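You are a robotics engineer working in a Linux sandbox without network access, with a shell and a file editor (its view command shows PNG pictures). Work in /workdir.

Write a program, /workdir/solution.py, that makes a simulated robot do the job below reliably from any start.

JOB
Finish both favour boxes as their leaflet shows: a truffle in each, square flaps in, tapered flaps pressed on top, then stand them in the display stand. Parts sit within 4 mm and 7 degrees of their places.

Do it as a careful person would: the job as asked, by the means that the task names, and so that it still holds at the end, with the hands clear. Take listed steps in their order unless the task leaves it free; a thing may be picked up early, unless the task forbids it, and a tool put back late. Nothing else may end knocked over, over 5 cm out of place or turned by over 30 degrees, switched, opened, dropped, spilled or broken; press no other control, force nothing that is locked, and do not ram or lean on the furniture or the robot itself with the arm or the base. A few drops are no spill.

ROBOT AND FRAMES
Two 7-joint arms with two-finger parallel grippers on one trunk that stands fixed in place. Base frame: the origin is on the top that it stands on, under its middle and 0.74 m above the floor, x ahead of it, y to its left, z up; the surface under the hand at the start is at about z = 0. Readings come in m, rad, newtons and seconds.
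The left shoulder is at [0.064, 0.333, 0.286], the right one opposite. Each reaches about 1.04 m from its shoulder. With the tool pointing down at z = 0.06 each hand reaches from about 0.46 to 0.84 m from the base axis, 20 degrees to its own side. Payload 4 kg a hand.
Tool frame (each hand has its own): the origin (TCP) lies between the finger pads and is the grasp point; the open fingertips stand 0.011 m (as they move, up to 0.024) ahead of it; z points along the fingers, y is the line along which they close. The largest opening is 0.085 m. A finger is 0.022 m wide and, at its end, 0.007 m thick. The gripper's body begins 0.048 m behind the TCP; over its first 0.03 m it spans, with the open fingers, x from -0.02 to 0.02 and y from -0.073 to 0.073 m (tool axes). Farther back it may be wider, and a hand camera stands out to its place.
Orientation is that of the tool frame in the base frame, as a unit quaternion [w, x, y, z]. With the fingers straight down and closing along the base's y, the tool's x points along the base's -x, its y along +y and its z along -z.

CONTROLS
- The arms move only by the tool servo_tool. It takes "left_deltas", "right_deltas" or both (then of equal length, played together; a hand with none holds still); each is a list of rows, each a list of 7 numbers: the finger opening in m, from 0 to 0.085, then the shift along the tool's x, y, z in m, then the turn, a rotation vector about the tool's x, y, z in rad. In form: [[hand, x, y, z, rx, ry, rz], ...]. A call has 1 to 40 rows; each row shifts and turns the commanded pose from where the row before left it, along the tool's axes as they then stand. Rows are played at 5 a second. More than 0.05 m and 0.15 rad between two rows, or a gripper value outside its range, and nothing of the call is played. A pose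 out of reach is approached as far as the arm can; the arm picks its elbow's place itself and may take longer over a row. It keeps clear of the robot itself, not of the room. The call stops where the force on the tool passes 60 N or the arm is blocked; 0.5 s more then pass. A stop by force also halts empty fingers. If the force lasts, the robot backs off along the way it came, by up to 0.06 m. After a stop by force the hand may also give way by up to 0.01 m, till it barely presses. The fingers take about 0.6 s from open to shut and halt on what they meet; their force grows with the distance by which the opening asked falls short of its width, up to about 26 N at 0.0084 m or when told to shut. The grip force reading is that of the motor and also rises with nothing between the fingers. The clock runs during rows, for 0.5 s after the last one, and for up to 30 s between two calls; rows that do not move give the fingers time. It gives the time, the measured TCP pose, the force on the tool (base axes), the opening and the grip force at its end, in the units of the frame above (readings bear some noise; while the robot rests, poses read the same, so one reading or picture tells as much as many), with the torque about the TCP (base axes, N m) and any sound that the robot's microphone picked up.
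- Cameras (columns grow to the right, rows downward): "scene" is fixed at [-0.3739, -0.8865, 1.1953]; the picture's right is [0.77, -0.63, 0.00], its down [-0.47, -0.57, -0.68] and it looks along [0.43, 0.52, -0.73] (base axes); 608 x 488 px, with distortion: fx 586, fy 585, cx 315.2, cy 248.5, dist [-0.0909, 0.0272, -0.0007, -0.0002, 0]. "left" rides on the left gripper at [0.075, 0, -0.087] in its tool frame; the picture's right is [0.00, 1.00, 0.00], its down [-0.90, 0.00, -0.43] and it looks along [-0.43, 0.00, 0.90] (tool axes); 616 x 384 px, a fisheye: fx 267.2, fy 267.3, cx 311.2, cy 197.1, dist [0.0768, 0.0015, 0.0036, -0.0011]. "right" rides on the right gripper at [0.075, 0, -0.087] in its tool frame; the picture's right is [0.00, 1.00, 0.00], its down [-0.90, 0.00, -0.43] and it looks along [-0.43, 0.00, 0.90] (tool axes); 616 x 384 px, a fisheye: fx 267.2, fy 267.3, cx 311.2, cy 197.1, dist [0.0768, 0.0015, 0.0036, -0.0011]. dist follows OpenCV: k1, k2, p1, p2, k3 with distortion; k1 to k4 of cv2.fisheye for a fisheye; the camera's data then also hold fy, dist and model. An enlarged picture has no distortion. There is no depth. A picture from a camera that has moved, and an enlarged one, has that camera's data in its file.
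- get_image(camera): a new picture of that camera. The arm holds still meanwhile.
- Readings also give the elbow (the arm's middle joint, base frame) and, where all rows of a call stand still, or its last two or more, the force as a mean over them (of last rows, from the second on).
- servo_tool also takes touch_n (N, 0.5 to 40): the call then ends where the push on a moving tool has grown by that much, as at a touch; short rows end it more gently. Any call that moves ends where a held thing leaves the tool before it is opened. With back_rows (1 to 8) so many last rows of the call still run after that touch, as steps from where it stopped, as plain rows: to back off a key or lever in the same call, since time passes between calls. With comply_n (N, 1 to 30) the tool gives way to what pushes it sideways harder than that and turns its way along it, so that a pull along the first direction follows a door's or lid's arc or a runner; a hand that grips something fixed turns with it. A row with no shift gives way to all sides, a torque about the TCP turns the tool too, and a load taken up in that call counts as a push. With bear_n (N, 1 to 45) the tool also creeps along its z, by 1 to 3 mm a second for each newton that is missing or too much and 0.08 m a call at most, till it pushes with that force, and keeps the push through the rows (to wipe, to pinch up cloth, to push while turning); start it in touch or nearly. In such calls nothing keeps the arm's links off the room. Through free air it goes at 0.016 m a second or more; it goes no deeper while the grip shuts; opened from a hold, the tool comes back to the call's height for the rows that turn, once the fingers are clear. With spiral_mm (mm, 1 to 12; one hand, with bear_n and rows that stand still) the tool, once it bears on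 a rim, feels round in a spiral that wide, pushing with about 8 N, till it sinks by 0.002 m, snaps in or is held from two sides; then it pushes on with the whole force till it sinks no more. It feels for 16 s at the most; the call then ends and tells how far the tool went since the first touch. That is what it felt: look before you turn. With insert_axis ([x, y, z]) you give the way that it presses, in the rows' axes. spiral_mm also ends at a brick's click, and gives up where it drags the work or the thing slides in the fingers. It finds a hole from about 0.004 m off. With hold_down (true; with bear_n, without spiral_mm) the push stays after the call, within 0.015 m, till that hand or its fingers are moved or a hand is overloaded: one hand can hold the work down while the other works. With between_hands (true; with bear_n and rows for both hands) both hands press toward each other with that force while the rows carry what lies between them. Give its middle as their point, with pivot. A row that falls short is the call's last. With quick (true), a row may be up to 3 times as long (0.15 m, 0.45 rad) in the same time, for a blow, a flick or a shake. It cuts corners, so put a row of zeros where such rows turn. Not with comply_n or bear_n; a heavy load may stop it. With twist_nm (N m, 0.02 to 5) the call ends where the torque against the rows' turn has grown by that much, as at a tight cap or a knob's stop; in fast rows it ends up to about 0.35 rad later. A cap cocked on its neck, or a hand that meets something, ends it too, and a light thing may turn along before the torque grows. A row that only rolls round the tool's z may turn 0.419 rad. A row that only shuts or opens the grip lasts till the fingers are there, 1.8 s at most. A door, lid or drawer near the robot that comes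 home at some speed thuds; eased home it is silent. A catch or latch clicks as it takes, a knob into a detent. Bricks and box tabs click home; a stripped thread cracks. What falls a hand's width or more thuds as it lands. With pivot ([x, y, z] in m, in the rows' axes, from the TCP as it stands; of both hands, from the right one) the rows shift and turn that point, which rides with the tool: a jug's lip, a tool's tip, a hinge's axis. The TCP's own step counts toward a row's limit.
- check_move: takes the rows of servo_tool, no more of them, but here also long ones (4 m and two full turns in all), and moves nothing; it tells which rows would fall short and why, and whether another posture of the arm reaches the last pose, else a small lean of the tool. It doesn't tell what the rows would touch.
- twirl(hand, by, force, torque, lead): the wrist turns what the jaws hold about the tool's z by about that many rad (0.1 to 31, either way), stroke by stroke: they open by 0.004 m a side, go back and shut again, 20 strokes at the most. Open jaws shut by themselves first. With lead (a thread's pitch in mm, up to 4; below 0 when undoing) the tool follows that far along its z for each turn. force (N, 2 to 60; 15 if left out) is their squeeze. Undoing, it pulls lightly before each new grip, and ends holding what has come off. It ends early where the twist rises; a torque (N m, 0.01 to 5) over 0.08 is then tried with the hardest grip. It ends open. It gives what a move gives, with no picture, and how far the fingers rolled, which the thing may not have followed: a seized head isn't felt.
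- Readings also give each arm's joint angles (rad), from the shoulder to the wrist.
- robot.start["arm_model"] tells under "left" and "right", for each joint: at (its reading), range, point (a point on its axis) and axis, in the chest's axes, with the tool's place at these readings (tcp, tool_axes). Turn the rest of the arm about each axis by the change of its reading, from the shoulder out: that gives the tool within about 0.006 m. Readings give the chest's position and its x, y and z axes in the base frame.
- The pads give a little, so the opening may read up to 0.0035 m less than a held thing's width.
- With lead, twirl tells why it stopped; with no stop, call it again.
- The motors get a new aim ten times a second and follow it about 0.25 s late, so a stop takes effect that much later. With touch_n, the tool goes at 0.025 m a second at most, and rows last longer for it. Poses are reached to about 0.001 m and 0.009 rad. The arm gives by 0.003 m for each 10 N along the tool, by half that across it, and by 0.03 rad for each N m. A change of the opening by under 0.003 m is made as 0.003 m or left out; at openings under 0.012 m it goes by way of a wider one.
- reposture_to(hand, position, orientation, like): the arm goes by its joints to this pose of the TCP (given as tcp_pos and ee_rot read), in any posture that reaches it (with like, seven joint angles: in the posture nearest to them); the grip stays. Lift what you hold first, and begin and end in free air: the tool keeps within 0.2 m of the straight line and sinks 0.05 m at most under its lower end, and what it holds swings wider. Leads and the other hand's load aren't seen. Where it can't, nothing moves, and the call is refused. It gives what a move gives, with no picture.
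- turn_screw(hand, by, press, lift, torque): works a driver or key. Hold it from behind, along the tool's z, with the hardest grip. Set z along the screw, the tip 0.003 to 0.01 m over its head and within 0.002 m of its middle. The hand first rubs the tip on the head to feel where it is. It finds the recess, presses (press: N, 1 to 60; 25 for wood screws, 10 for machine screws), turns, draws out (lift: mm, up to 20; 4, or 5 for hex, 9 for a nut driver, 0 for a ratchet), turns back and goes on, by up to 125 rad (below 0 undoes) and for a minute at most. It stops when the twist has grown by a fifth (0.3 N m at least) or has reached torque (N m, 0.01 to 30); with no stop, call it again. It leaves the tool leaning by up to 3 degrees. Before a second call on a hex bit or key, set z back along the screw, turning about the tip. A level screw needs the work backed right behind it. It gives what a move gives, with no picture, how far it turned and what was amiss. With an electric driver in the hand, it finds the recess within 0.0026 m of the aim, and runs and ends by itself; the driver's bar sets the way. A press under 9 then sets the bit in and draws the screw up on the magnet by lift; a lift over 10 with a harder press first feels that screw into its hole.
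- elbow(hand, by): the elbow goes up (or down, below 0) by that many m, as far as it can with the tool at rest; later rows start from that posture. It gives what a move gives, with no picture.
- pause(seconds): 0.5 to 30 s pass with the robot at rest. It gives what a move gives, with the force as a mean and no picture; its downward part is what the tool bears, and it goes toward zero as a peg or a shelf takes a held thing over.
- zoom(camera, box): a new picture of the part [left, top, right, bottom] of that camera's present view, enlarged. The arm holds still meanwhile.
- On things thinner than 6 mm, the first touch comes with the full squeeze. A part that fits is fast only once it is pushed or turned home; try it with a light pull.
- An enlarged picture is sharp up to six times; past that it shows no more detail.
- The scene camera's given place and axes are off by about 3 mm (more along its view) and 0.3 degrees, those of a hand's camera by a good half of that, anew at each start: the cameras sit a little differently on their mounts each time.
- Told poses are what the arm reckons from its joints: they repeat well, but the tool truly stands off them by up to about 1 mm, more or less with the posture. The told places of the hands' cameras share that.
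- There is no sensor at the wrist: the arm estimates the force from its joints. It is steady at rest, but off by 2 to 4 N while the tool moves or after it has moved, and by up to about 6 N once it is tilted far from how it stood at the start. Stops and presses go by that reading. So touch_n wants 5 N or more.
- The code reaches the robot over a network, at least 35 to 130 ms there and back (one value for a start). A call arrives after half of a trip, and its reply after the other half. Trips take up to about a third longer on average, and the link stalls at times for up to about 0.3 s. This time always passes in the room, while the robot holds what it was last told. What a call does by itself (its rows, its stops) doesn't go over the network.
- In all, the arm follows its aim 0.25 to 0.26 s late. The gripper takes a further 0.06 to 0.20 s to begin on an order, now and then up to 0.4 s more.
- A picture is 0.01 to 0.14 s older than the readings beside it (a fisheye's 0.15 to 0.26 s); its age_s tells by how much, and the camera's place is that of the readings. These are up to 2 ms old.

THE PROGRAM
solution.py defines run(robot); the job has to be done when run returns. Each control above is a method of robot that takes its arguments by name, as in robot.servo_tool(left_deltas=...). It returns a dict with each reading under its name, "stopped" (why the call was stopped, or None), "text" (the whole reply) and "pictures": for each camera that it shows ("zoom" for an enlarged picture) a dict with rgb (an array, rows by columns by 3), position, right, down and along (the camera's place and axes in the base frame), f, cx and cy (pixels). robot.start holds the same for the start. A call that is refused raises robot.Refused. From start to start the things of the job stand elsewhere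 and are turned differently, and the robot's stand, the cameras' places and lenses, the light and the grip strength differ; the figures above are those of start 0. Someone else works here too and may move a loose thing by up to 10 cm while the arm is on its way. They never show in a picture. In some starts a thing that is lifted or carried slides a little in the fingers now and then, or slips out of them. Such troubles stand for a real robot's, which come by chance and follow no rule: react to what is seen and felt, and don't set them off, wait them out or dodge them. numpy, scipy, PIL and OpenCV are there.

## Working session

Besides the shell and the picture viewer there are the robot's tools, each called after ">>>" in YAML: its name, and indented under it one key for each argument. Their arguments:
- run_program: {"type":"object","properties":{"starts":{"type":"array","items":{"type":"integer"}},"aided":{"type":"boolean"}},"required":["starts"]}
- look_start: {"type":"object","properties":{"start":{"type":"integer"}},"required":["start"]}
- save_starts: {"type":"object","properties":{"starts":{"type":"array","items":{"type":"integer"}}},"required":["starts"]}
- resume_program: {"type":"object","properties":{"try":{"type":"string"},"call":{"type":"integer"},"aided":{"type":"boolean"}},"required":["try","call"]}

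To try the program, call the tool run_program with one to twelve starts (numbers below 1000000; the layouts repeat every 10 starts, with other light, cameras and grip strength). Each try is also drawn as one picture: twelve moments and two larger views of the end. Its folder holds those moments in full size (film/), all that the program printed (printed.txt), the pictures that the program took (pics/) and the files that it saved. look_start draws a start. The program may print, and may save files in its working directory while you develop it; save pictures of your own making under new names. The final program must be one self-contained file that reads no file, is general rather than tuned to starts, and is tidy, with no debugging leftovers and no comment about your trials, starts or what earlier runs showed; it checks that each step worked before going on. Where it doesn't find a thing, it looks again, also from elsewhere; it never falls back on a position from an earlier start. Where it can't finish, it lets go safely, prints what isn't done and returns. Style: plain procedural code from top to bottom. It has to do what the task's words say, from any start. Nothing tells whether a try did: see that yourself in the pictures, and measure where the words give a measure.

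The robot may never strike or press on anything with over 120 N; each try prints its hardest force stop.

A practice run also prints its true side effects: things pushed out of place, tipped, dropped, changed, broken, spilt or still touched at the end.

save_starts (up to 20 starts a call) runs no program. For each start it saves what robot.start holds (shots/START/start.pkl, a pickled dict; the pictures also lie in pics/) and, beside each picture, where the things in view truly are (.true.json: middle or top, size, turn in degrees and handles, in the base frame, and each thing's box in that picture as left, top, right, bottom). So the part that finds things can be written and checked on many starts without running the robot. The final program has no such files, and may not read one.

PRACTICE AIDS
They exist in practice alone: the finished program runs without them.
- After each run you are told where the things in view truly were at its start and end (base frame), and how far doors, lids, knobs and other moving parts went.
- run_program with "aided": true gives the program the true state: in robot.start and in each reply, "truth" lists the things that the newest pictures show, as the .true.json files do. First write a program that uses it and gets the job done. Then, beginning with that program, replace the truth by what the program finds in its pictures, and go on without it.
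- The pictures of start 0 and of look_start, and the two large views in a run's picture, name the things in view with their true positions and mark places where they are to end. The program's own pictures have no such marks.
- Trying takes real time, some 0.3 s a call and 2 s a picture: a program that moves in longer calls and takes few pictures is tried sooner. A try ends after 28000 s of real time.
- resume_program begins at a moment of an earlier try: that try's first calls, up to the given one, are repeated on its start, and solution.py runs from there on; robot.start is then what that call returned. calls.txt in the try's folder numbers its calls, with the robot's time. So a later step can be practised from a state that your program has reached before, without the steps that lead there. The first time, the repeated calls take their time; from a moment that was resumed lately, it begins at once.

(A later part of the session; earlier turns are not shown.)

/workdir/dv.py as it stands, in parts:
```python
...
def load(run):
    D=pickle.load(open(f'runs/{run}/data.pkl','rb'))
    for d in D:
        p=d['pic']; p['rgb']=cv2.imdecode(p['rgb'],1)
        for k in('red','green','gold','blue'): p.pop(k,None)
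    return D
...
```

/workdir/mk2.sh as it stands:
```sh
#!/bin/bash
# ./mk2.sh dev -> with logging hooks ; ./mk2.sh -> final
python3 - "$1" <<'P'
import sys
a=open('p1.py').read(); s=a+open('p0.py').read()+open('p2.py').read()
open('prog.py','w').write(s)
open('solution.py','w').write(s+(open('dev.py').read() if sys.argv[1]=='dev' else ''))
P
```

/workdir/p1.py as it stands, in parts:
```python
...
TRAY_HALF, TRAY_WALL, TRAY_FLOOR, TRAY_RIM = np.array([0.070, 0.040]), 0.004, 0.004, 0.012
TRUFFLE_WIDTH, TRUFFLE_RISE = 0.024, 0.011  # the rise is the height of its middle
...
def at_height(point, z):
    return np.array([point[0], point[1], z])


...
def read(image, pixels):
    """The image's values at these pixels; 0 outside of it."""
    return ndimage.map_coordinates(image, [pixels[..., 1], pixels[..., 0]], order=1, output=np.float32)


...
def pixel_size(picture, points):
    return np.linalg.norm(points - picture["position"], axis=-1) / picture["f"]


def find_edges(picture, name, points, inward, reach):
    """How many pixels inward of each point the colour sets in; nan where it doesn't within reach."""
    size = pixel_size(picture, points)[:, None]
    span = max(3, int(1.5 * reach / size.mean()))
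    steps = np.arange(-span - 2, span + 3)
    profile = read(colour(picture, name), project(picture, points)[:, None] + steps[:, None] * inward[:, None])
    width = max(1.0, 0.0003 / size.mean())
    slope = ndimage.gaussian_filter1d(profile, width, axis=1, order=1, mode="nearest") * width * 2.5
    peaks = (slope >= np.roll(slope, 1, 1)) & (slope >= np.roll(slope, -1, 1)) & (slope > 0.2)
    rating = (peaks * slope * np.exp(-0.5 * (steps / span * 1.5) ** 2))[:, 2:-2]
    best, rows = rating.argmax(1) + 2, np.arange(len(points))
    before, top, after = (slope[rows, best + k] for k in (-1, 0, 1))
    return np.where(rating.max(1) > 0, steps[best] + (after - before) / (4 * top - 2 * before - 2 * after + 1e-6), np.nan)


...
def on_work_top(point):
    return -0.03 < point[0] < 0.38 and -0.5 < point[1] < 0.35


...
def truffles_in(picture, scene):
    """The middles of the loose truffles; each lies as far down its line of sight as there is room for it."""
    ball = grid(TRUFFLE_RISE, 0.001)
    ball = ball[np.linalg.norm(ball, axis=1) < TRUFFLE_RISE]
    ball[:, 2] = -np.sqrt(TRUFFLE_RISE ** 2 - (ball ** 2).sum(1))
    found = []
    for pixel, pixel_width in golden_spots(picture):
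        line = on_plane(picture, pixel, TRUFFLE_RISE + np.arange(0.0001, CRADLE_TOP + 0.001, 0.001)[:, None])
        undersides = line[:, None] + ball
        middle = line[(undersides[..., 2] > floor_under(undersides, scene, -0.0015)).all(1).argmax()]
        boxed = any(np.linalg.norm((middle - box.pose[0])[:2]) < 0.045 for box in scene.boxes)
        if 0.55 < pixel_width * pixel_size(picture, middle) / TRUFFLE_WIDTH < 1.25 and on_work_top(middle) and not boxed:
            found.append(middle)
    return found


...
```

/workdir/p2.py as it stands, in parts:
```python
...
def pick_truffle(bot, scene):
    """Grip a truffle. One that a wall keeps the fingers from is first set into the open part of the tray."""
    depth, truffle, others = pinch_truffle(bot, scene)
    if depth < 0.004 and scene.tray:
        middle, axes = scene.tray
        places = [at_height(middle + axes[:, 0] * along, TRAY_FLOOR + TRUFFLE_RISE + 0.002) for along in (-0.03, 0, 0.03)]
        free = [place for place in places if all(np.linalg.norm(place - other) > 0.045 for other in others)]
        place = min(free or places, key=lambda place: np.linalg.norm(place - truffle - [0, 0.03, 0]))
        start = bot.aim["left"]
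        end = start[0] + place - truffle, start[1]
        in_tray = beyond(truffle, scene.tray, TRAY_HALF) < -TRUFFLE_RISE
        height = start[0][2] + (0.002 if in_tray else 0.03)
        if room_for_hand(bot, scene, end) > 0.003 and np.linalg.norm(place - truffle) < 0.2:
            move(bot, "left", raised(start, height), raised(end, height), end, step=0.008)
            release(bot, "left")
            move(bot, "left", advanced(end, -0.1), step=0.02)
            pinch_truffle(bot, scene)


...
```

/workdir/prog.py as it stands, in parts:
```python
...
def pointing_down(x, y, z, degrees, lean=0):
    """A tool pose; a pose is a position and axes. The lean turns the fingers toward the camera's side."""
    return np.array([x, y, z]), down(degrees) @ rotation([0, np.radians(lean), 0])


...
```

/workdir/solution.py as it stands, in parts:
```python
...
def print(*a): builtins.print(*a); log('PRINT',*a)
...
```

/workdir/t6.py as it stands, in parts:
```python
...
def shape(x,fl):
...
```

View /workdir/runs/020_start64/film.png

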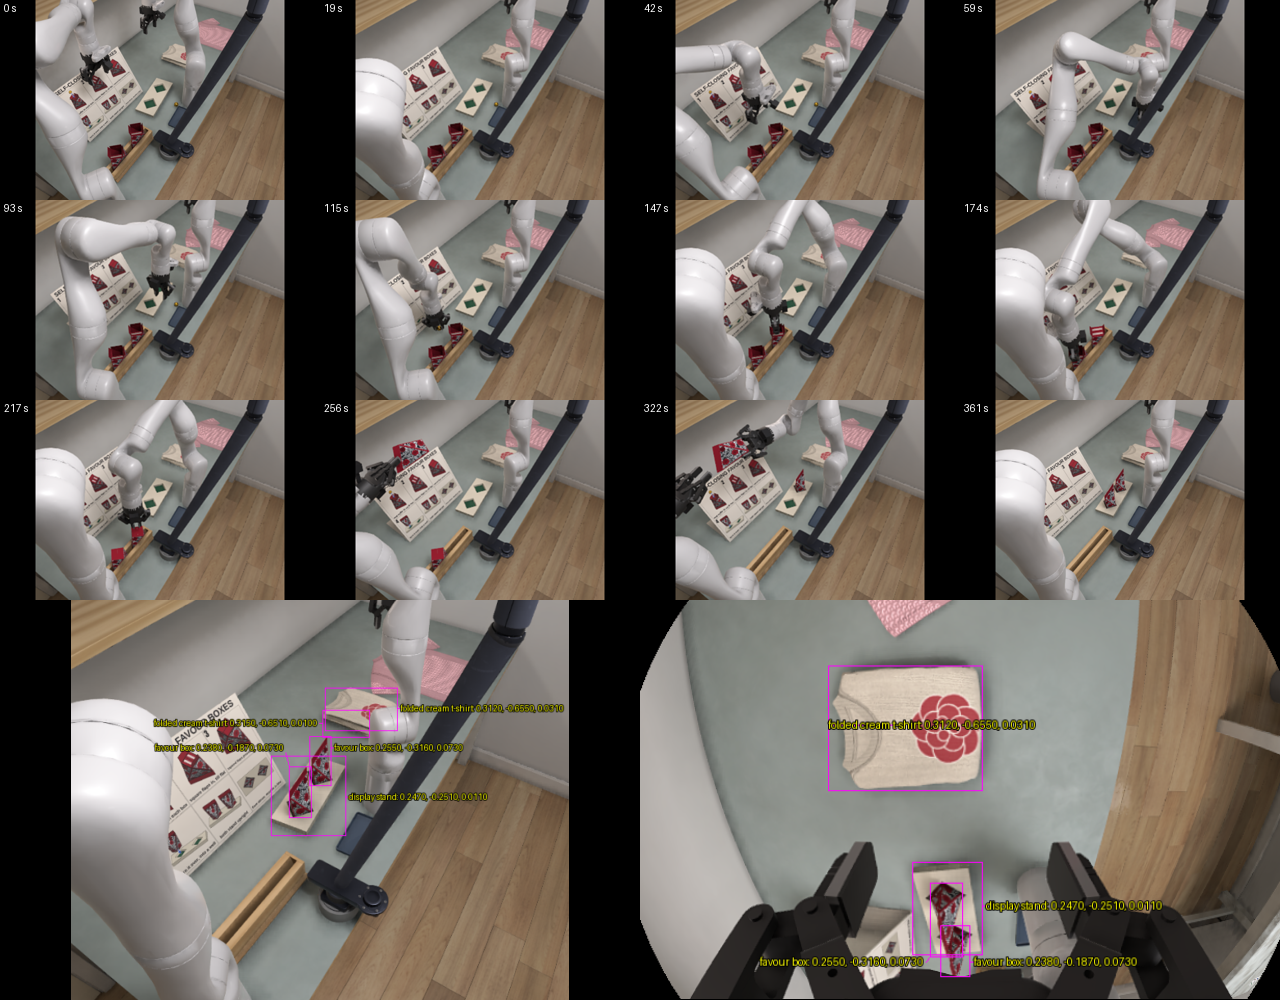

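```bash
cd /workdir && cp p1.py p1_v3.py && cp p2.py p2_v3.py && cp p0.py p0_v3.py && python3 - <<'P'
import re
s=open('p1.py').read()
s=s.replace('''    return np.where(rating.max(1) > 0, steps[best] + (after - before) / (4 * top - 2 * before - 2 * after + 1e-6), np.nan)
''','''    fraction = (after - before) / (4 * top - 2 * before - 2 * after + 1e-6)
    return np.where(rating.max(1) > 0, steps[best] + fraction, np.nan)
''')
s=s.replace('''        if 0.55 < pixel_width * pixel_size(picture, middle) / TRUFFLE_WIDTH < 1.25 and on_work_top(middle) and not boxed:
''','''        size = pixel_width * pixel_size(picture, middle) / TRUFFLE_WIDTH
        if 0.55 < size < 1.25 and on_work_top(middle) and not boxed:
''')
open('p1.py','w').write(s)
s=open('p2.py').read()
s=s.replace('''        places = [at_height(middle + axes[:, 0] * along, TRAY_FLOOR + TRUFFLE_RISE + 0.002) for along in (-0.03, 0, 0.03)]
''','''        middle = at_height(middle, TRAY_FLOOR + TRUFFLE_RISE + 0.002)
        places = [middle + axes[:, 0] * along for along in (-0.03, 0, 0.03)]
''')
open('p2.py','w').write(s)
P
./mk2.sh && awk 'length>120{print FILENAME": "FNR": "length}' solution.py; python3 - <<'P'
import ast,re,collections
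s=open('/workdir/solution.py').read()
t=ast.parse(s)
names=collections.Counter(n.id for n in ast.walk(t) if isinstance(n,ast.Name) and isinstance(n.ctx,ast.Load))
for n in t.body:
    if isinstance(n,(ast.FunctionDef,ast.ClassDef)) and not names[n.name]: print('unused def',n.name)
    if isinstance(n,ast.Assign):
        for x in ast.walk(n):
            if isinstance(x,ast.Name) and isinstance(x.ctx,ast.Store) and not names[x.id]: print('unused',x.id)
for f in ast.walk(t):
    if isinstance(f,ast.FunctionDef):
        st={x.id for x in ast.walk(f) if isinstance(x,ast.Name) and isinstance(x.ctx,ast.Store)}|{a.arg for a in f.args.args}
        ld={x.id for x in ast.walk(f) if isinstance(x,ast.Name) and isinstance(x.ctx,ast.Load)}
        if st-ld-{'_'}: print(f.name,st-ld)
P
python3 -m pyflakes solution.py 2>&1 | head; wc solution.py
```

```text
unused def run
python3.13: No module named pyflakes
 1100  6421 53164 solution.py
```

>>> run_program:
  starts: [100,101,102,103,104,105,106,107,108,109]

```text
start 100: the program ran to its end; ended at 367 s after 233 calls; force stops 0; side effects: none; picture: runs/021_start100/film.png
truly, at the start (base frame, m): display stand middle [0.209, -0.188, 0.011], turned -84.0 degrees; favour box middle [0.11, 0.181, 0.07], turned -87.0 degrees; wrapped truffle middle [0.079, -0.161, 0.015], turned -96.0 degrees; favour box middle [0.116, 0.051, 0.07], turned -87.0 degrees; wrapped truffle middle [0.041, -0.249, 0.015], turned 18.0 degrees; favour box leaflet middle [0.412, 0.061, 0.133], turned -89.0 degrees; second favour box back square flap middle [0.135, 0.035, 0.143], turned to 6.0 degrees (shut 90.0, open 6.0); second favour box back tapered flap middle [0.136, 0.072, 0.143], turned to -15.0 degrees (shut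 90.0, open -15.0); second favour box front tapered flap middle [0.098, 0.03, 0.144], turned to -16.0 degrees (shut 90.0, open -16.0); folded cream t-shirt middle [0.312, -0.655, 0.031], turned -89.0 degrees; second favour box front square flap middle [0.1, 0.067, 0.144], turned to 5.0 degrees (shut 90.0, open 5.0); folded cream t-shirt middle [0.315, -0.651, 0.01], turned -91.0 degrees; first favour box back square flap middle [0.129, 0.165, 0.143], turned to 6.0 degrees (shut 90.0, open 6.0); first favour box back tapered flap middle [0.131, 0.202, 0.143], turned to -15.0 degrees (shut 90.0, open -15.0); first favour box front tapered flap middle [0.093, 0.16, 0.144], turned to -16.0 degrees (shut 90.0, open -16.0); first favour box front square flap middle [0.094, 0.197, 0.144], turned to 5.0 degrees (shut 90.0, open 5.0)
truly, at the end (base frame, m): display stand middle [0.209, -0.188, 0.011], turned -84.0 degrees; favour box middle [0.202, -0.123, 0.073], turned 96.0 degrees; favour box middle [0.215, -0.253, 0.073], turned 96.0 degrees; wrapped truffle middle [0.214, -0.236, 0.023], turned 23.0 degrees; folded cream t-shirt middle [0.312, -0.655, 0.031], turned -89.0 degrees; folded cream t-shirt middle [0.315, -0.651, 0.01], turned -91.0 degrees
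truly, parts that move: second favour box back square flap turns from 90 (shut) to 6 (open) degrees: 6 at the start, 6 to 90.2 on the way, 89.6 at the end; second favour box back tapered flap turns from 90 (shut) to -15 (open) degrees: -15 at the start, -18.5 to 90 on the way, 89.7 at the end; second favour box front tapered flap turns from 90 (shut) to -16 (open) degrees: -16 at the start, -17.3 to 90.4 on the way, 89.7 at the end; second favour box front square flap turns from 90 (shut) to 5 (open) degrees: 5 at the start, 5 to 91 on the way, 90.7 at the end; first favour box back square flap turns from 90 (shut) to 6 (open) degrees: 6 at the start, 6 to 91 on the way, 90.7 at the end; first favour box back tapered flap turns from 90 (shut) to -15 (open) degrees: -15 at the start, -15.9 to 90.4 on the way, 89.7 at the end; first favour box front tapered flap turns from 90 (shut) to -16 (open) degrees: -16 at the start, -17.1 to 89.9 on the way, 89.7 at the end; first favour box front square flap turns from 90 (shut) to 5 (open) degrees: 5 at the start, 5 to 90.1 on the way, 89.6 at the end
Both boxes are filled, closed and standing in the stand.

start 101: the program ran to its end; ended at 414 s after 249 calls; force stops 0; side effects: none; picture: runs/021_start101/film.png
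truly, at the start (base frame, m): display stand middle [0.25, -0.147, 0.011], turned -85.0 degrees; favour box middle [0.113, 0.193, 0.07], turned -88.0 degrees; wrapped truffle middle [0.07, -0.144, 0.015], turned 148.0 degrees; favour box middle [0.118, 0.063, 0.07], turned -88.0 degrees; wrapped truffle middle [0.099, -0.229, 0.015], turned 109.0 degrees; favour box leaflet middle [0.436, -0.043, 0.133], turned -91.0 degrees; second favour box back square flap middle [0.137, 0.047, 0.143], turned to 6.0 degrees (shut 90.0, open 6.0); second favour box back tapered flap middle [0.139, 0.084, 0.143], turned to -15.0 degrees (shut 90.0, open -15.0); second favour box front tapered flap middle [0.101, 0.042, 0.144], turned to -16.0 degrees (shut 90.0, open -16.0); second favour box front square flap middle [0.103, 0.079, 0.144], turned to 5.0 degrees (shut 90.0, open 5.0); folded cream t-shirt middle [0.312, -0.655, 0.031], turned -89.0 degrees; first favour box back square flap middle [0.132, 0.177, 0.143], turned to 6.0 degrees (shut 90.0, open 6.0); folded cream t-shirt middle [0.315, -0.651, 0.01], turned -91.0 degrees; first favour box back tapered flap middle [0.134, 0.214, 0.143], turned to -15.0 degrees (shut 90.0, open -15.0); first favour box front tapered flap middle [0.095, 0.172, 0.144], turned to -16.0 degrees (shut 90.0, open -16.0); first favour box front square flap middle [0.097, 0.209, 0.144], turned to 5.0 degrees (shut 90.0, open 5.0)
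truly, at the end (base frame, m): display stand middle [0.25, -0.147, 0.011], turned -85.0 degrees; favour box middle [0.243, -0.083, 0.073], turned 95.0 degrees; favour box middle [0.256, -0.213, 0.073], turned 95.0 degrees; wrapped truffle middle [0.255, -0.196, 0.023], turned -137.0 degrees; folded cream t-shirt middle [0.312, -0.655, 0.031], turned -89.0 degrees; folded cream t-shirt middle [0.315, -0.651, 0.01], turned -91.0 degrees
truly, parts that move: second favour box back square flap turns from 90 (shut) to 6 (open) degrees: 6 at the start, 6 to 90.2 on the way, 89.6 at the end; second favour box back tapered flap turns from 90 (shut) to -15 (open) degrees: -15 at the start, -15 to 90 on the way, 89.7 at the end; second favour box front tapered flap turns from 90 (shut) to -16 (open) degrees: -16 at the start, -16 to 90.4 on the way, 89.7 at the end; second favour box front square flap turns from 90 (shut) to 5 (open) degrees: 5 at the start, 5 to 91 on the way, 90.7 at the end; first favour box back square flap turns from 90 (shut) to 6 (open) degrees: 6 at the start, 6 to 90.1 on the way, 89.6 at the end; first favour box back tapered flap turns from 90 (shut) to -15 (open) degrees: -15 at the start, -15 to 90 on the way, 89.7 at the end; first favour box front tapered flap turns from 90 (shut) to -16 (open) degrees: -16 at the start, -17.1 to 90.4 on the way, 89.7 at the end; first favour box front square flap turns from 90 (shut) to 5 (open) degrees: 5 at the start, 5 to 91 on the way, 90.7 at the end
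Both boxes are filled, closed and standing in the stand.

start 102: the program ran to its end; ended at 361 s after 219 calls; force stops 0; side effects: none; picture: runs/021_start102/film.png
truly, at the start (base frame, m): display stand middle [0.249, -0.17, 0.011], turned -91.0 degrees; favour box middle [0.122, 0.191, 0.07], turned -94.0 degrees; wrapped truffle middle [0.117, -0.179, 0.015], turned -80.0 degrees; favour box middle [0.113, 0.061, 0.07], turned -94.0 degrees; wrapped truffle middle [0.118, -0.231, 0.015], turned -156.0 degrees; favour box leaflet middle [0.44, -0.027, 0.133], turned -89.0 degrees; folded cream t-shirt middle [0.312, -0.655, 0.031], turned -89.0 degrees; folded cream t-shirt middle [0.315, -0.651, 0.01], turned -91.0 degrees; second favour box back square flap middle [0.13, 0.044, 0.143], turned to 6.0 degrees (shut 90.0, open 6.0); second favour box back tapered flap middle [0.136, 0.079, 0.143], turned to -15.0 degrees (shut 90.0, open -15.0); second favour box front tapered flap middle [0.093, 0.042, 0.144], turned to -16.0 degrees (shut 90.0, open -16.0); second favour box front square flap middle [0.099, 0.079, 0.144], turned to 5.0 degrees (shut 90.0, open 5.0); first favour box back square flap middle [0.139, 0.173, 0.143], turned to 6.0 degrees (shut 90.0, open 6.0); first favour box back tapered flap middle [0.145, 0.209, 0.143], turned to -15.0 degrees (shut 90.0, open -15.0); first favour box front tapered flap middle [0.102, 0.172, 0.144], turned to -16.0 degrees (shut 90.0, open -16.0); first favour box front square flap middle [0.108, 0.208, 0.144], turned to 5.0 degrees (shut 90.0, open 5.0)
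truly, at the end (base frame, m): display stand middle [0.249, -0.17, 0.011], turned -91.0 degrees; favour box middle [0.25, -0.105, 0.073], turned 88.0 degrees; favour box middle [0.247, -0.236, 0.073], turned 89.0 degrees; wrapped truffle middle [0.248, -0.222, 0.023], turned 74.0 degrees; folded cream t-shirt middle [0.312, -0.655, 0.031], turned -89.0 degrees; folded cream t-shirt middle [0.315, -0.651, 0.01], turned -91.0 degrees
truly, parts that move: second favour box back square flap turns from 90 (shut) to 6 (open) degrees: 6 at the start, 6 to 90.1 on the way, 89.6 at the end; second favour box back tapered flap turns from 90 (shut) to -15 (open) degrees: -15 at the start, -15.1 to 90.1 on the way, 89.7 at the end; second favour box front tapered flap turns from 90 (shut) to -16 (open) degrees: -16 at the start, -16.2 to 90.4 on the way, 89.7 at the end; second favour box front square flap turns from 90 (shut) to 5 (open) degrees: 5 at the start, 5 to 91 on the way, 90.7 at the end; first favour box back square flap turns from 90 (shut) to 6 (open) degrees: 6 at the start, 6 to 91 on the way, 90.7 at the end; first favour box back tapered flap turns from 90 (shut) to -15 (open) degrees: -15 at the start, -15.1 to 90.3 on the way, 89.7 at the end; first favour box front tapered flap turns from 90 (shut) to -16 (open) degrees: -16 at the start, -16.5 to 90 on the way, 89.7 at the end; first favour box front square flap turns from 90 (shut) to 5 (open) degrees: 5 at the start, 5 to 90.1 on the way, 89.6 at the end
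Both boxes are filled, closed and standing in the stand.

start 103: the program ran to its end; ended at 351 s after 219 calls; force stops 0; side effects: none; picture: runs/021_start103/film.png
truly, at the start (base frame, m): display stand middle [0.219, -0.187, 0.011], turned -99.0 degrees; favour box middle [0.111, 0.175, 0.07], turned -90.0 degrees; wrapped truffle middle [0.069, -0.168, 0.015], turned -47.0 degrees; favour box middle [0.111, 0.045, 0.07], turned -90.0 degrees; wrapped truffle middle [0.078, -0.251, 0.015], turned 5.0 degrees; favour box leaflet middle [0.422, 0.009, 0.133], turned -91.0 degrees; second favour box back square flap middle [0.129, 0.029, 0.143], turned to 6.0 degrees (shut 90.0, open 6.0); second favour box back tapered flap middle [0.133, 0.065, 0.143], turned to -15.0 degrees (shut 90.0, open -15.0); second favour box front tapered flap middle [0.093, 0.025, 0.144], turned to -16.0 degrees (shut 90.0, open -16.0); folded cream t-shirt middle [0.312, -0.655, 0.031], turned -89.0 degrees; second favour box front square flap middle [0.096, 0.062, 0.144], turned to 5.0 degrees (shut 90.0, open 5.0); folded cream t-shirt middle [0.315, -0.651, 0.01], turned -91.0 degrees; first favour box back square flap middle [0.129, 0.159, 0.143], turned to 6.0 degrees (shut 90.0, open 6.0); first favour box back tapered flap middle [0.133, 0.195, 0.143], turned to -15.0 degrees (shut 90.0, open -15.0); first favour box front tapered flap middle [0.093, 0.155, 0.144], turned to -16.0 degrees (shut 90.0, open -16.0); first favour box front square flap middle [0.096, 0.192, 0.144], turned to 5.0 degrees (shut 90.0, open 5.0)
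truly, at the end (base frame, m): display stand middle [0.219, -0.187, 0.011], turned -99.0 degrees; favour box middle [0.229, -0.123, 0.073], turned 81.0 degrees; favour box middle [0.209, -0.251, 0.073], turned 81.0 degrees; wrapped truffle middle [0.212, -0.235, 0.024], turned 14.0 degrees; folded cream t-shirt middle [0.312, -0.655, 0.031], turned -89.0 degrees; folded cream t-shirt middle [0.315, -0.651, 0.01], turned -91.0 degrees
truly, parts that move: second favour box back square flap turns from 90 (shut) to 6 (open) degrees: 6 at the start, 6 to 90.2 on the way, 89.6 at the end; second favour box back tapered flap turns from 90 (shut) to -15 (open) degrees: -15 at the start, -15.9 to 89.9 on the way, 89.7 at the end; second favour box front tapered flap turns from 90 (shut) to -16 (open) degrees: -16 at the start, -16 to 90.4 on the way, 89.7 at the end; second favour box front square flap turns from 90 (shut) to 5 (open) degrees: 5 at the start, 5 to 91 on the way, 90.7 at the end; first favour box back square flap turns from 90 (shut) to 6 (open) degrees: 6 at the start, 6 to 91 on the way, 90.7 at the end; first favour box back tapered flap turns from 90 (shut) to -15 (open) degrees: -15 at the start, -22.3 to 90.4 on the way, 89.7 at the end; first favour box front tapered flap turns from 90 (shut) to -16 (open) degrees: -16 at the start, -16.1 to 90 on the way, 89.7 at the end; first favour box front square flap turns from 90 (shut) to 5 (open) degrees: 5 at the start, 5 to 90.1 on the way, 89.6 at the end
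Both boxes are filled, closed and standing in the stand.

start 104: the program ran to its end; ended at 349 s after 219 calls; force stops 0; side effects: none; picture: runs/021_start104/film.png
truly, at the start (base frame, m): display stand middle [0.247, -0.251, 0.011], turned -83.0 degrees; favour box middle [0.152, 0.176, 0.07], turned -93.0 degrees; wrapped truffle middle [0.031, -0.179, 0.015], turned 20.0 degrees; favour box middle [0.146, 0.046, 0.07], turned -93.0 degrees; wrapped truffle middle [0.113, -0.265, 0.011], turned -160.0 degrees; favour box leaflet middle [0.444, -0.047, 0.133], turned -94.0 degrees; second favour box back square flap middle [0.164, 0.029, 0.143], turned to 6.0 degrees (shut 90.0, open 6.0); second favour box back tapered flap middle [0.169, 0.065, 0.143], turned to -15.0 degrees (shut 90.0, open -15.0); second favour box front tapered flap middle [0.127, 0.027, 0.144], turned to -16.0 degrees (shut 90.0, open -16.0); second favour box front square flap middle [0.132, 0.063, 0.144], turned to 5.0 degrees (shut 90.0, open 5.0); folded cream t-shirt middle [0.312, -0.655, 0.031], turned -89.0 degrees; first favour box back square flap middle [0.17, 0.159, 0.143], turned to 6.0 degrees (shut 90.0, open 6.0); folded cream t-shirt middle [0.315, -0.651, 0.01], turned -91.0 degrees; first favour box back tapered flap middle [0.175, 0.195, 0.143], turned to -15.0 degrees (shut 90.0, open -15.0); first favour box front tapered flap middle [0.133, 0.157, 0.144], turned to -16.0 degrees (shut 90.0, open -16.0); first favour box front square flap middle [0.138, 0.193, 0.144], turned to 5.0 degrees (shut 90.0, open 5.0)
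truly, at the end (base frame, m): display stand middle [0.247, -0.251, 0.011], turned -83.0 degrees; favour box middle [0.239, -0.187, 0.073], turned 97.0 degrees; favour box middle [0.256, -0.316, 0.073], turned 98.0 degrees; wrapped truffle middle [0.254, -0.3, 0.026], turned 166.0 degrees; folded cream t-shirt middle [0.312, -0.655, 0.031], turned -89.0 degrees; folded cream t-shirt middle [0.315, -0.651, 0.01], turned -91.0 degrees
truly, parts that move: second favour box back square flap turns from 90 (shut) to 6 (open) degrees: 6 at the start, 6 to 91 on the way, 90.7 at the end; second favour box back tapered flap turns from 90 (shut) to -15 (open) degrees: -15 at the start, -18.7 to 90.4 on the way, 89.7 at the end; second favour box front tapered flap turns from 90 (shut) to -16 (open) degrees: -16 at the start, -20 to 90.2 on the way, 89.7 at the end; second favour box front square flap turns from 90 (shut) to 5 (open) degrees: 5 at the start, 5 to 90.1 on the way, 89.6 at the end; first favour box back square flap turns from 90 (shut) to 6 (open) degrees: 6 at the start, 6 to 91 on the way, 90.7 at the end; first favour box back tapered flap turns from 90 (shut) to -15 (open) degrees: -15 at the start, -19 to 90.3 on the way, 89.7 at the end; first favour box front tapered flap turns from 90 (shut) to -16 (open) degrees: -16 at the start, -18.9 to 90 on the way, 89.7 at the end; first favour box front square flap turns from 90 (shut) to 5 (open) degrees: 5 at the start, 5 to 90.1 on the way, 89.6 at the end
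Both boxes are filled, closed and standing in the stand.

start 105: the program ran to its end; ended at 342 s after 218 calls; force stops 0; side effects: none; picture: runs/021_start105/film.png
truly, at the start (base frame, m): display stand middle [0.226, -0.173, 0.011], turned -92.0 degrees; favour box middle [0.111, 0.175, 0.07], turned -90.0 degrees; wrapped truffle middle [0.104, -0.164, 0.015], turned -60.0 degrees; favour box middle [0.111, 0.045, 0.07], turned -90.0 degrees; wrapped truffle middle [0.094, -0.222, 0.015], turned -20.0 degrees; favour box leaflet middle [0.442, 0.014, 0.133], turned -95.0 degrees; second favour box back square flap middle [0.129, 0.029, 0.143], turned to 6.0 degrees (shut 90.0, open 6.0); second favour box back tapered flap middle [0.133, 0.065, 0.143], turned to -15.0 degrees (shut 90.0, open -15.0); second favour box front tapered flap middle [0.093, 0.025, 0.144], turned to -16.0 degrees (shut 90.0, open -16.0); second favour box front square flap middle [0.097, 0.062, 0.144], turned to 5.0 degrees (shut 90.0, open 5.0); folded cream t-shirt middle [0.312, -0.655, 0.031], turned -89.0 degrees; folded cream t-shirt middle [0.315, -0.651, 0.01], turned -91.0 degrees; first favour box back square flap middle [0.129, 0.159, 0.143], turned to 6.0 degrees (shut 90.0, open 6.0); first favour box back tapered flap middle [0.133, 0.195, 0.143], turned to -15.0 degrees (shut 90.0, open -15.0); first favour box front tapered flap middle [0.093, 0.155, 0.144], turned to -16.0 degrees (shut 90.0, open -16.0); first favour box front square flap middle [0.097, 0.192, 0.144], turned to 5.0 degrees (shut 90.0, open 5.0)
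truly, at the end (base frame, m): display stand middle [0.226, -0.173, 0.011], turned -92.0 degrees; favour box middle [0.228, -0.108, 0.073], turned 87.0 degrees; favour box middle [0.224, -0.239, 0.073], turned 88.0 degrees; wrapped truffle middle [0.227, -0.238, 0.023], turned 116.0 degrees; folded cream t-shirt middle [0.312, -0.655, 0.031], turned -89.0 degrees; folded cream t-shirt middle [0.315, -0.651, 0.01], turned -91.0 degrees
truly, parts that move: second favour box back square flap turns from 90 (shut) to 6 (open) degrees: 6 at the start, 6 to 91 on the way, 89.7 at the end; second favour box back tapered flap turns from 90 (shut) to -15 (open) degrees: -15 at the start, -15.3 to 90.5 on the way, 89.7 at the end; second favour box front tapered flap turns from 90 (shut) to -16 (open) degrees: -16 at the start, -16.9 to 90 on the way, 89.7 at the end; second favour box front square flap turns from 90 (shut) to 5 (open) degrees: 5 at the start, 5 to 91 on the way, 89.7 at the end; first favour box back square flap turns from 90 (shut) to 6 (open) degrees: 6 at the start, 6 to 90.1 on the way, 89.6 at the end; first favour box back tapered flap turns from 90 (shut) to -15 (open) degrees: -15 at the start, -15 to 90 on the way, 89.7 at the end; first favour box front tapered flap turns from 90 (shut) to -16 (open) degrees: -16 at the start, -16.6 to 90.4 on the way, 89.7 at the end; first favour box front square flap turns from 90 (shut) to 5 (open) degrees: 5 at the start, 5 to 91 on the way, 90.7 at the end
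Both boxes are filled, closed and standing in the stand.

start 106: the program ran to its end; ended at 386 s after 231 calls; force stops 0; side effects: none; picture: runs/021_start106/film.png
truly, at the start (base frame, m): display stand middle [0.211, -0.264, 0.011], turned 86.0 degrees; favour box middle [0.152, 0.177, 0.07], turned -93.0 degrees; wrapped truffle middle [0.045, -0.166, 0.015], turned -62.0 degrees; favour box middle [0.145, 0.047, 0.07], turned -93.0 degrees; wrapped truffle middle [0.056, -0.224, 0.015], turned 151.0 degrees; favour box leaflet middle [0.418, -0.022, 0.133], turned -82.0 degrees; second favour box back square flap middle [0.162, 0.029, 0.143], turned to 6.0 degrees (shut 90.0, open 6.0); second favour box back tapered flap middle [0.167, 0.065, 0.143], turned to -15.0 degrees (shut 90.0, open -15.0); folded cream t-shirt middle [0.312, -0.655, 0.031], turned -89.0 degrees; second favour box front tapered flap middle [0.125, 0.028, 0.144], turned to -16.0 degrees (shut 90.0, open -16.0); second favour box front square flap middle [0.131, 0.064, 0.144], turned to 5.0 degrees (shut 90.0, open 5.0); folded cream t-shirt middle [0.315, -0.651, 0.01], turned -91.0 degrees; first favour box back square flap middle [0.169, 0.159, 0.143], turned to 6.0 degrees (shut 90.0, open 6.0); first favour box front tapered flap middle [0.133, 0.158, 0.144], turned to -16.0 degrees (shut 90.0, open -16.0); first favour box back tapered flap middle [0.175, 0.195, 0.143], turned to -15.0 degrees (shut 90.0, open -15.0)
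truly, at the end (base frame, m): display stand middle [0.211, -0.264, 0.011], turned 86.0 degrees; favour box middle [0.216, -0.199, 0.073], turned 86.0 degrees; favour box middle [0.206, -0.329, 0.073], turned 86.0 degrees; wrapped truffle middle [0.207, -0.313, 0.023], turned 169.0 degrees; folded cream t-shirt middle [0.312, -0.655, 0.031], turned -89.0 degrees; folded cream t-shirt middle [0.315, -0.651, 0.01], turned -91.0 degrees
truly, parts that move: second favour box back square flap turns from 90 (shut) to 6 (open) degrees: 6 at the start, 6 to 90.1 on the way, 89.6 at the end; second favour box back tapered flap turns from 90 (shut) to -15 (open) degrees: -15 at the start, -15 to 89.9 on the way, 89.7 at the end; second favour box front tapered flap turns from 90 (shut) to -16 (open) degrees: -16 at the start, -16 to 90.3 on the way, 89.7 at the end; second favour box front square flap turns from 90 (shut) to 5 (open) degrees: 5 at the start, 5 to 91 on the way, 90.7 at the end; first favour box back square flap turns from 90 (shut) to 6 (open) degrees: 6 at the start, 6 to 91 on the way, 90.7 at the end; first favour box front tapered flap turns from 90 (shut) to -16 (open) degrees: -16 at the start, -18.7 to 90 on the way, 89.7 at the end; first favour box back tapered flap turns from 90 (shut) to -15 (open) degrees: -15 at the start, -17 to 90.3 on the way, 89.7 at the end; first favour box front square flap turns from 90 (shut) to 5 (open) degrees: 5 at the start, 5 to 90 on the way, 89.6 at the end
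Trying again: the truffle is no longer in its place.
Both boxes are filled, closed and standing in the stand.

start 107: the program ran to its end; ended at 346 s after 218 calls; force stops 0; side effects: none; picture: runs/021_start107/film.png
truly, at the start (base frame, m): display stand middle [0.206, -0.187, 0.011], turned -90.0 degrees; favour box middle [0.107, 0.173, 0.07], turned -87.0 degrees; wrapped truffle middle [0.094, -0.166, 0.015], turned -50.0 degrees; favour box middle [0.114, 0.043, 0.07], turned -87.0 degrees; wrapped truffle middle [0.094, -0.225, 0.015], turned -10.0 degrees; favour box leaflet middle [0.426, 0.004, 0.133], turned -84.0 degrees; folded cream t-shirt middle [0.312, -0.655, 0.031], turned -89.0 degrees; folded cream t-shirt middle [0.315, -0.651, 0.01], turned -91.0 degrees; second favour box back square flap middle [0.133, 0.028, 0.143], turned to 6.0 degrees (shut 90.0, open 6.0); second favour box back tapered flap middle [0.135, 0.064, 0.143], turned to -15.0 degrees (shut 90.0, open -15.0); second favour box front tapered flap middle [0.097, 0.022, 0.144], turned to -16.0 degrees (shut 90.0, open -16.0); second favour box front square flap middle [0.098, 0.058, 0.144], turned to 5.0 degrees (shut 90.0, open 5.0); first favour box back square flap middle [0.126, 0.157, 0.143], turned to 6.0 degrees (shut 90.0, open 6.0); first favour box back tapered flap middle [0.127, 0.194, 0.143], turned to -15.0 degrees (shut 90.0, open -15.0); first favour box front tapered flap middle [0.09, 0.152, 0.144], turned to -16.0 degrees (shut 90.0, open -16.0); first favour box front square flap middle [0.091, 0.188, 0.144], turned to 5.0 degrees (shut 90.0, open 5.0)
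truly, at the end (base frame, m): display stand middle [0.206, -0.187, 0.011], turned -90.0 degrees; favour box middle [0.207, -0.122, 0.073], turned 90.0 degrees; favour box middle [0.206, -0.252, 0.073], turned 90.0 degrees; wrapped truffle middle [0.205, -0.235, 0.025], turned -81.0 degrees; folded cream t-shirt middle [0.312, -0.655, 0.031], turned -89.0 degrees; folded cream t-shirt middle [0.315, -0.651, 0.01], turned -91.0 degrees
truly, parts that move: second favour box back square flap turns from 90 (shut) to 6 (open) degrees: 6 at the start, 6 to 91 on the way, 90.7 at the end; second favour box back tapered flap turns from 90 (shut) to -15 (open) degrees: -15 at the start, -18.3 to 90.4 on the way, 89.7 at the end; second favour box front tapered flap turns from 90 (shut) to -16 (open) degrees: -16 at the start, -16 to 90.3 on the way, 89.7 at the end; second favour box front square flap turns from 90 (shut) to 5 (open) degrees: 5 at the start, 5 to 90.1 on the way, 89.6 at the end; first favour box back square flap turns from 90 (shut) to 6 (open) degrees: 6 at the start, 6 to 90.2 on the way, 89.6 at the end; first favour box back tapered flap turns from 90 (shut) to -15 (open) degrees: -15 at the start, -16 to 90 on the way, 89.7 at the end; first favour box front tapered flap turns from 90 (shut) to -16 (open) degrees: -16 at the start, -17 to 90.4 on the way, 89.7 at the end; first favour box front square flap turns from 90 (shut) to 5 (open) degrees: 5 at the start, 5 to 91 on the way, 90.7 at the end
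Both boxes are filled, closed and standing in the stand.

start 108: the program ran to its end; ended at 354 s after 218 calls; force stops 0; side effects: none; picture: runs/021_start108/film.png
truly, at the start (base frame, m): display stand middle [0.231, -0.163, 0.011], turned -95.0 degrees; favour box middle [0.11, 0.176, 0.07], turned -90.0 degrees; wrapped truffle middle [0.098, -0.157, 0.015], turned 17.0 degrees; favour box middle [0.11, 0.046, 0.07], turned -90.0 degrees; wrapped truffle middle [0.096, -0.225, 0.015], turned 0.0 degrees; favour box leaflet middle [0.431, -0.036, 0.133], turned -89.0 degrees; second favour box back square flap middle [0.128, 0.03, 0.143], turned to 6.0 degrees (shut 90.0, open 6.0); second favour box back tapered flap middle [0.132, 0.066, 0.143], turned to -15.0 degrees (shut 90.0, open -15.0); second favour box front tapered flap middle [0.092, 0.026, 0.144], turned to -16.0 degrees (shut 90.0, open -16.0); second favour box front square flap middle [0.095, 0.063, 0.144], turned to 5.0 degrees (shut 90.0, open 5.0); first favour box back square flap middle [0.128, 0.16, 0.143], turned to 6.0 degrees (shut 90.0, open 6.0); folded cream t-shirt middle [0.312, -0.655, 0.031], turned -89.0 degrees; folded cream t-shirt middle [0.315, -0.651, 0.01], turned -91.0 degrees; first favour box back tapered flap middle [0.131, 0.196, 0.143], turned to -15.0 degrees (shut 90.0, open -15.0); first favour box front tapered flap middle [0.092, 0.156, 0.144], turned to -16.0 degrees (shut 90.0, open -16.0); box cradle middle [0.109, 0.111, 0.029], turned -90.0 degrees
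truly, at the end (base frame, m): display stand middle [0.231, -0.163, 0.011], turned -95.0 degrees; favour box middle [0.237, -0.098, 0.073], turned 85.0 degrees; favour box middle [0.225, -0.229, 0.073], turned 85.0 degrees; wrapped truffle middle [0.227, -0.216, 0.023], turned 54.0 degrees; folded cream t-shirt middle [0.312, -0.655, 0.031], turned -89.0 degrees; folded cream t-shirt middle [0.315, -0.651, 0.01], turned -91.0 degrees
truly, parts that move: second favour box back square flap turns from 90 (shut) to 6 (open) degrees: 6 at the start, 6 to 90.1 on the way, 89.6 at the end; second favour box back tapered flap turns from 90 (shut) to -15 (open) degrees: -15 at the start, -16.2 to 90 on the way, 89.7 at the end; second favour box front tapered flap turns from 90 (shut) to -16 (open) degrees: -16 at the start, -16 to 90.4 on the way, 89.7 at the end; second favour box front square flap turns from 90 (shut) to 5 (open) degrees: 5 at the start, 5 to 91 on the way, 90.7 at the end; first favour box back square flap turns from 90 (shut) to 6 (open) degrees: 6 at the start, 6 to 90.2 on the way, 89.6 at the end; first favour box back tapered flap turns from 90 (shut) to -15 (open) degrees: -15 at the start, -15 to 90 on the way, 89.7 at the end; first favour box front tapered flap turns from 90 (shut) to -16 (open) degrees: -16 at the start, -16 to 90.4 on the way, 89.7 at the end; first favour box front square flap turns from 90 (shut) to 5 (open) degrees: 5 at the start, 5 to 91 on the way, 90.7 at the end
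Both boxes are filled, closed and standing in the stand.

start 109: the program ran to its end; ended at 363 s after 219 calls; force stops 0; side effects: none; picture: runs/021_start109/film.png
truly, at the start (base frame, m): display stand middle [0.246, -0.179, 0.011], turned -92.0 degrees; favour box middle [0.129, 0.186, 0.07], turned -90.0 degrees; wrapped truffle middle [0.117, -0.178, 0.015], turned -169.0 degrees; favour box middle [0.129, 0.056, 0.07], turned -90.0 degrees; wrapped truffle middle [0.09, -0.229, 0.015], turned -13.0 degrees; favour box leaflet middle [0.436, -0.039, 0.133], turned -93.0 degrees; second favour box back square flap middle [0.147, 0.039, 0.143], turned to 6.0 degrees (shut 90.0, open 6.0); second favour box back tapered flap middle [0.151, 0.076, 0.143], turned to -15.0 degrees (shut 90.0, open -15.0); second favour box front tapered flap middle [0.111, 0.036, 0.144], turned to -16.0 degrees (shut 90.0, open -16.0); second favour box front square flap middle [0.114, 0.072, 0.144], turned to 5.0 degrees (shut 90.0, open 5.0); folded cream t-shirt middle [0.312, -0.655, 0.031], turned -89.0 degrees; first favour box back square flap middle [0.147, 0.169, 0.143], turned to 6.0 degrees (shut 90.0, open 6.0); folded cream t-shirt middle [0.315, -0.651, 0.01], turned -91.0 degrees; first favour box back tapered flap middle [0.151, 0.206, 0.143], turned to -15.0 degrees (shut 90.0, open -15.0); first favour box front tapered flap middle [0.111, 0.166, 0.144], turned to -16.0 degrees (shut 90.0, open -16.0); first favour box front square flap middle [0.115, 0.202, 0.144], turned to 5.0 degrees (shut 90.0, open 5.0)
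truly, at the end (base frame, m): display stand middle [0.246, -0.179, 0.011], turned -92.0 degrees; favour box middle [0.249, -0.114, 0.073], turned 87.0 degrees; favour box middle [0.244, -0.244, 0.073], turned 88.0 degrees; wrapped truffle middle [0.244, -0.227, 0.023], turned 41.0 degrees; folded cream t-shirt middle [0.312, -0.655, 0.031], turned -89.0 degrees; folded cream t-shirt middle [0.315, -0.651, 0.01], turned -91.0 degrees
truly, parts that move: second favour box back square flap turns from 90 (shut) to 6 (open) degrees: 6 at the start, 6 to 91 on the way, 90.7 at the end; second favour box back tapered flap turns from 90 (shut) to -15 (open) degrees: -15 at the start, -15.1 to 90.4 on the way, 89.7 at the end; second favour box front tapered flap turns from 90 (shut) to -16 (open) degrees: -16 at the start, -16.5 to 90 on the way, 89.7 at the end; second favour box front square flap turns from 90 (shut) to 5 (open) degrees: 5 at the start, 5 to 90.1 on the way, 89.6 at the end; first favour box back square flap turns from 90 (shut) to 6 (open) degrees: 6 at the start, 6 to 90.1 on the way, 89.6 at the end; first favour box back tapered flap turns from 90 (shut) to -15 (open) degrees: -15 at the start, -20.1 to 90 on the way, 89.7 at the end; first favour box front tapered flap turns from 90 (shut) to -16 (open) degrees: -16 at the start, -19.4 to 90.4 on the way, 89.7 at the end; first favour box front square flap turns from 90 (shut) to 5 (open) degrees: 5 at the start, 5 to 91 on the way, 90.7 at the end
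Both boxes are filled, closed and standing in the stand.
```

```bash
cd /workdir && cp solution.py final_v1.py && ls runs/021_start100 runs/021_start100/film && ls runs/021_start100/pics | tr '\n' ' ' && sed -n 1,12p runs/021_start100/calls.txt | cut -c1-200
```

```text
runs/021_start100:
calls.txt
film
film.png
pics
printed.txt
solution.py

runs/021_start100/film:
00_0s.png
01_18s.png
02_42s.png
03_62s.png
04_92s.png
05_111s.png
06_141s.png
07_175s.png
08_222s.png
09_262s.png
10_328s.png
11_367s.png
000_left.json 000_left.png 000_right.json 000_right.png 000_scene.json 000_scene.png 013_left.json 013_left.png 016_left.json 016_left.png 017_zoom.json 017_zoom.png 018_zoom.json 018_zoom.png 024_zoom.json 024_zoom.png 028_zoom.json 028_zoom.png 031_zoom.json 031_zoom.png 035_left.json 035_left.png 040_zoom.json 040_zoom.png 042_zoom.json 042_zoom.png 053_zoom.json 053_zoom.png 063_zoom.json 063_zoom.png 066_zoom.json 066_zoom.png 070_left.json 070_left.png 075_zoom.json 075_zoom.png 077_zoom.json 077_zoom.png 087_left.json 087_left.png 092_zoom.json 092_zoom.png 094_zoom.json 094_zoom.png 104_zoom.json 104_zoom.png 113_zoom.json 113_zoom.png 120_zoom.json 120_zoom.png 124_zoom.json 124_zoom.png 127_zoom.json 127_zoom.png 138_zoom.json 138_zoom.png 142_zoom.json 142_zoom.png 153_zoom.json 153_zoom.png 156_zoom.json 156_zoom.png 169_zoom.json 169_zoom.png 173_zoom.json 173_zoom.png 186_zoom.json 186_zoom.png 189_zoom.json 189_zoom.png 195_zoom.json 195_zoom.png 199_zoom.json 199_zoom.png 200_zoom.json 200_zoom.png 214_zoom.json 214_zoom.png 215_zoom.json 215_zoom.png 217_zoom.json 217_zoom.png 218_zoom.json 218_zoom.png 225_zoom.json 225_zoom.png 231_zoom.json 231_zoom.png 237_zoom.json 237_zoom.png 242_zoom.json 242_zoom.png 243_zoom.json 243_zoom.png 256_zoom.json 256_zoom.png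 257_zoom.json 257_zoom.png 259_zoom.json 259_zoom.png 260_zoom.json 260_zoom.png 266_zoom.json 266_zoom.png 1 0.1 s check_move
2 7.0 s servo_tool
3 12.1 s reposture_to
4 12.1 s check_move
5 18.2 s servo_tool
6 21.6 s reposture_to
7 21.6 s check_move
8 26.4 s servo_tool
9 26.4 s get_image
10 26.5 s check_move
11 30.2 s servo_tool
12 30.2 s get_image
```

```bash
cd /workdir && cat > chk.py <<'P'
import sys,glob,json,cv2,numpy as np
# for each try: last left-camera view over each open box (after filling), and the last scene moment
rows=[]
for d in sorted(glob.glob(f'runs/{sys.argv[1]}_*')):
    views={}
    for j in sorted(glob.glob(d+'/pics/*_zoom.json')):
        c=json.load(open(j)); p=c['position']; 
        if abs(p[2]-0.292)<0.006 and -0.02<p[1]<0.25 and p[0]<0.2:
            views[p[1]>0.115]=j[:-4]+'png'
    ims=[cv2.resize(cv2.imread(views[k]),(150,150)) for k in (True,False)]
    e=cv2.imread(sorted(glob.glob(d+'/film/*'))[-1]); h,w=e.shape[:2]
    ims.append(cv2.resize(e[int(h*.3):int(h*.75),int(w*.35):int(w*.75)],(150,150)))
    r=np.hstack(ims); cv2.putText(r,d.split('start')[1],(2,14),0,0.5,(255,255,255),1); rows.append(r)
while len(rows)%3: rows.append(rows[0]*0)
cv2.imwrite('v.png',np.vstack([np.hstack(rows[i:i+3]) for i in range(0,len(rows),3)]))
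P
python3 chk.py 021
```

```text
(no output)
```

View /workdir/v.png

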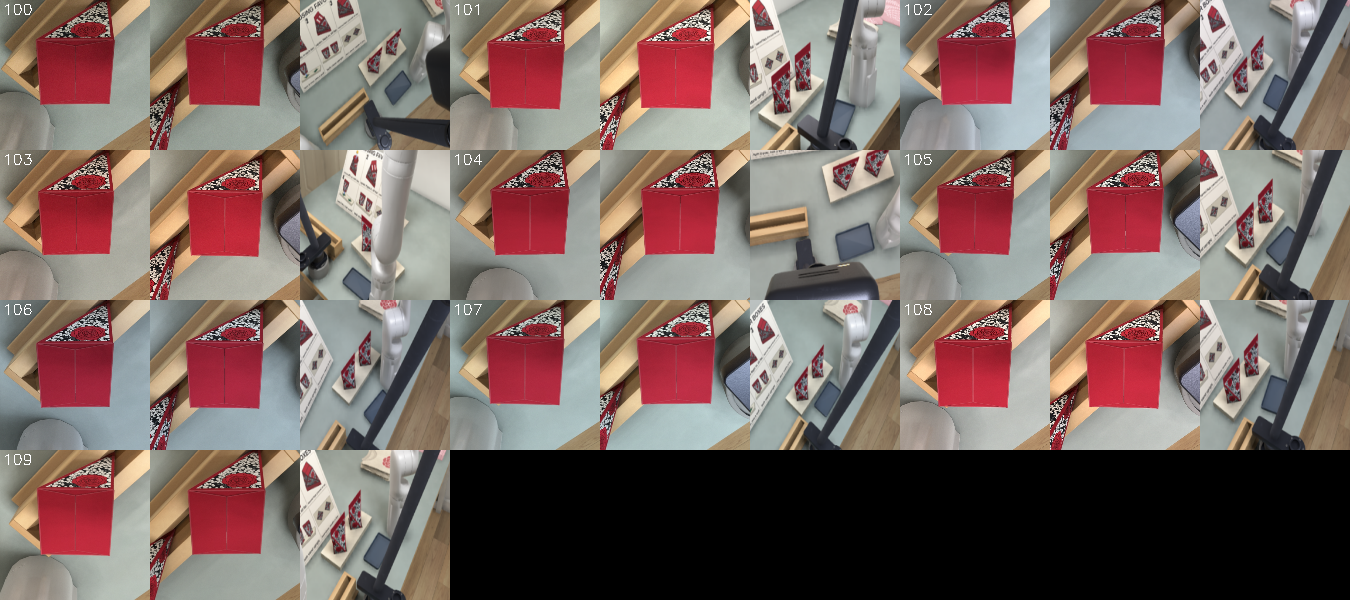

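```bash
cd /workdir && python3 - <<'P'
import json,glob
for j in sorted(glob.glob('runs/021_start100/pics/*_zoom.json'))[:22]:
    c=json.load(open(j)); print(j[-13:],[round(x,3) for x in c['position']],[round(x,2) for x in c['right']])
P
```

```text
017_zoom.json [0.164, 0.097, 0.386] [-0.17, 0.99, 0.0]
018_zoom.json [0.164, 0.097, 0.386] [-0.17, 0.98, 0.0]
024_zoom.json [0.17, 0.0, 0.292] [-0.67, -0.74, 0.0]
028_zoom.json [0.114, 0.038, 0.292] [-0.18, 0.98, -0.0]
031_zoom.json [0.111, 0.168, 0.292] [-0.17, 0.98, 0.0]
040_zoom.json [0.141, -0.2, 0.174] [-0.5, -0.87, -0.0]
042_zoom.json [0.141, -0.199, 0.138] [-0.5, -0.87, -0.0]
053_zoom.json [0.164, 0.131, 0.291] [-0.67, -0.74, 0.0]
063_zoom.json [0.11, 0.166, 0.292] [-0.18, 0.98, 0.0]
066_zoom.json [0.117, 0.038, 0.292] [-0.17, 0.98, 0.0]
075_zoom.json [0.04, -0.189, 0.194] [-1.0, -0.0, 0.0]
077_zoom.json [0.04, -0.215, 0.169] [-1.0, -0.0, 0.0]
092_zoom.json [0.059, -0.195, 0.195] [-1.0, 0.0, 0.0]
094_zoom.json [0.058, -0.216, 0.164] [-1.0, -0.01, -0.01]
104_zoom.json [0.17, -0.0, 0.292] [-0.67, -0.74, 0.0]
113_zoom.json [0.115, 0.037, 0.292] [-0.17, 0.98, -0.0]
120_zoom.json [0.171, 0.001, 0.287] [-0.67, -0.74, 0.0]
124_zoom.json [0.169, 0.106, 0.287] [0.74, -0.68, 0.01]
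127_zoom.json [0.168, 0.108, 0.288] [0.74, -0.68, 0.01]
138_zoom.json [0.173, 0.001, 0.288] [-0.67, -0.74, -0.0]
142_zoom.json [0.157, 0.237, 0.288] [0.74, -0.67, 0.01]
153_zoom.json [0.164, 0.13, 0.289] [-0.68, -0.74, -0.01]
```

```bash
cd /workdir && sed -i "s/if abs(p\[2\]-0.292)<0.006 and -0.02<p\[1\]<0.25 and p\[0\]<0.2:/if abs(p[2]-0.292)<0.006 and -0.02<p[1]<0.25 and p[0]<0.2 and c['right'][1]>0.95:/" chk.py && python3 chk.py 021
```

```text
(no output)
```

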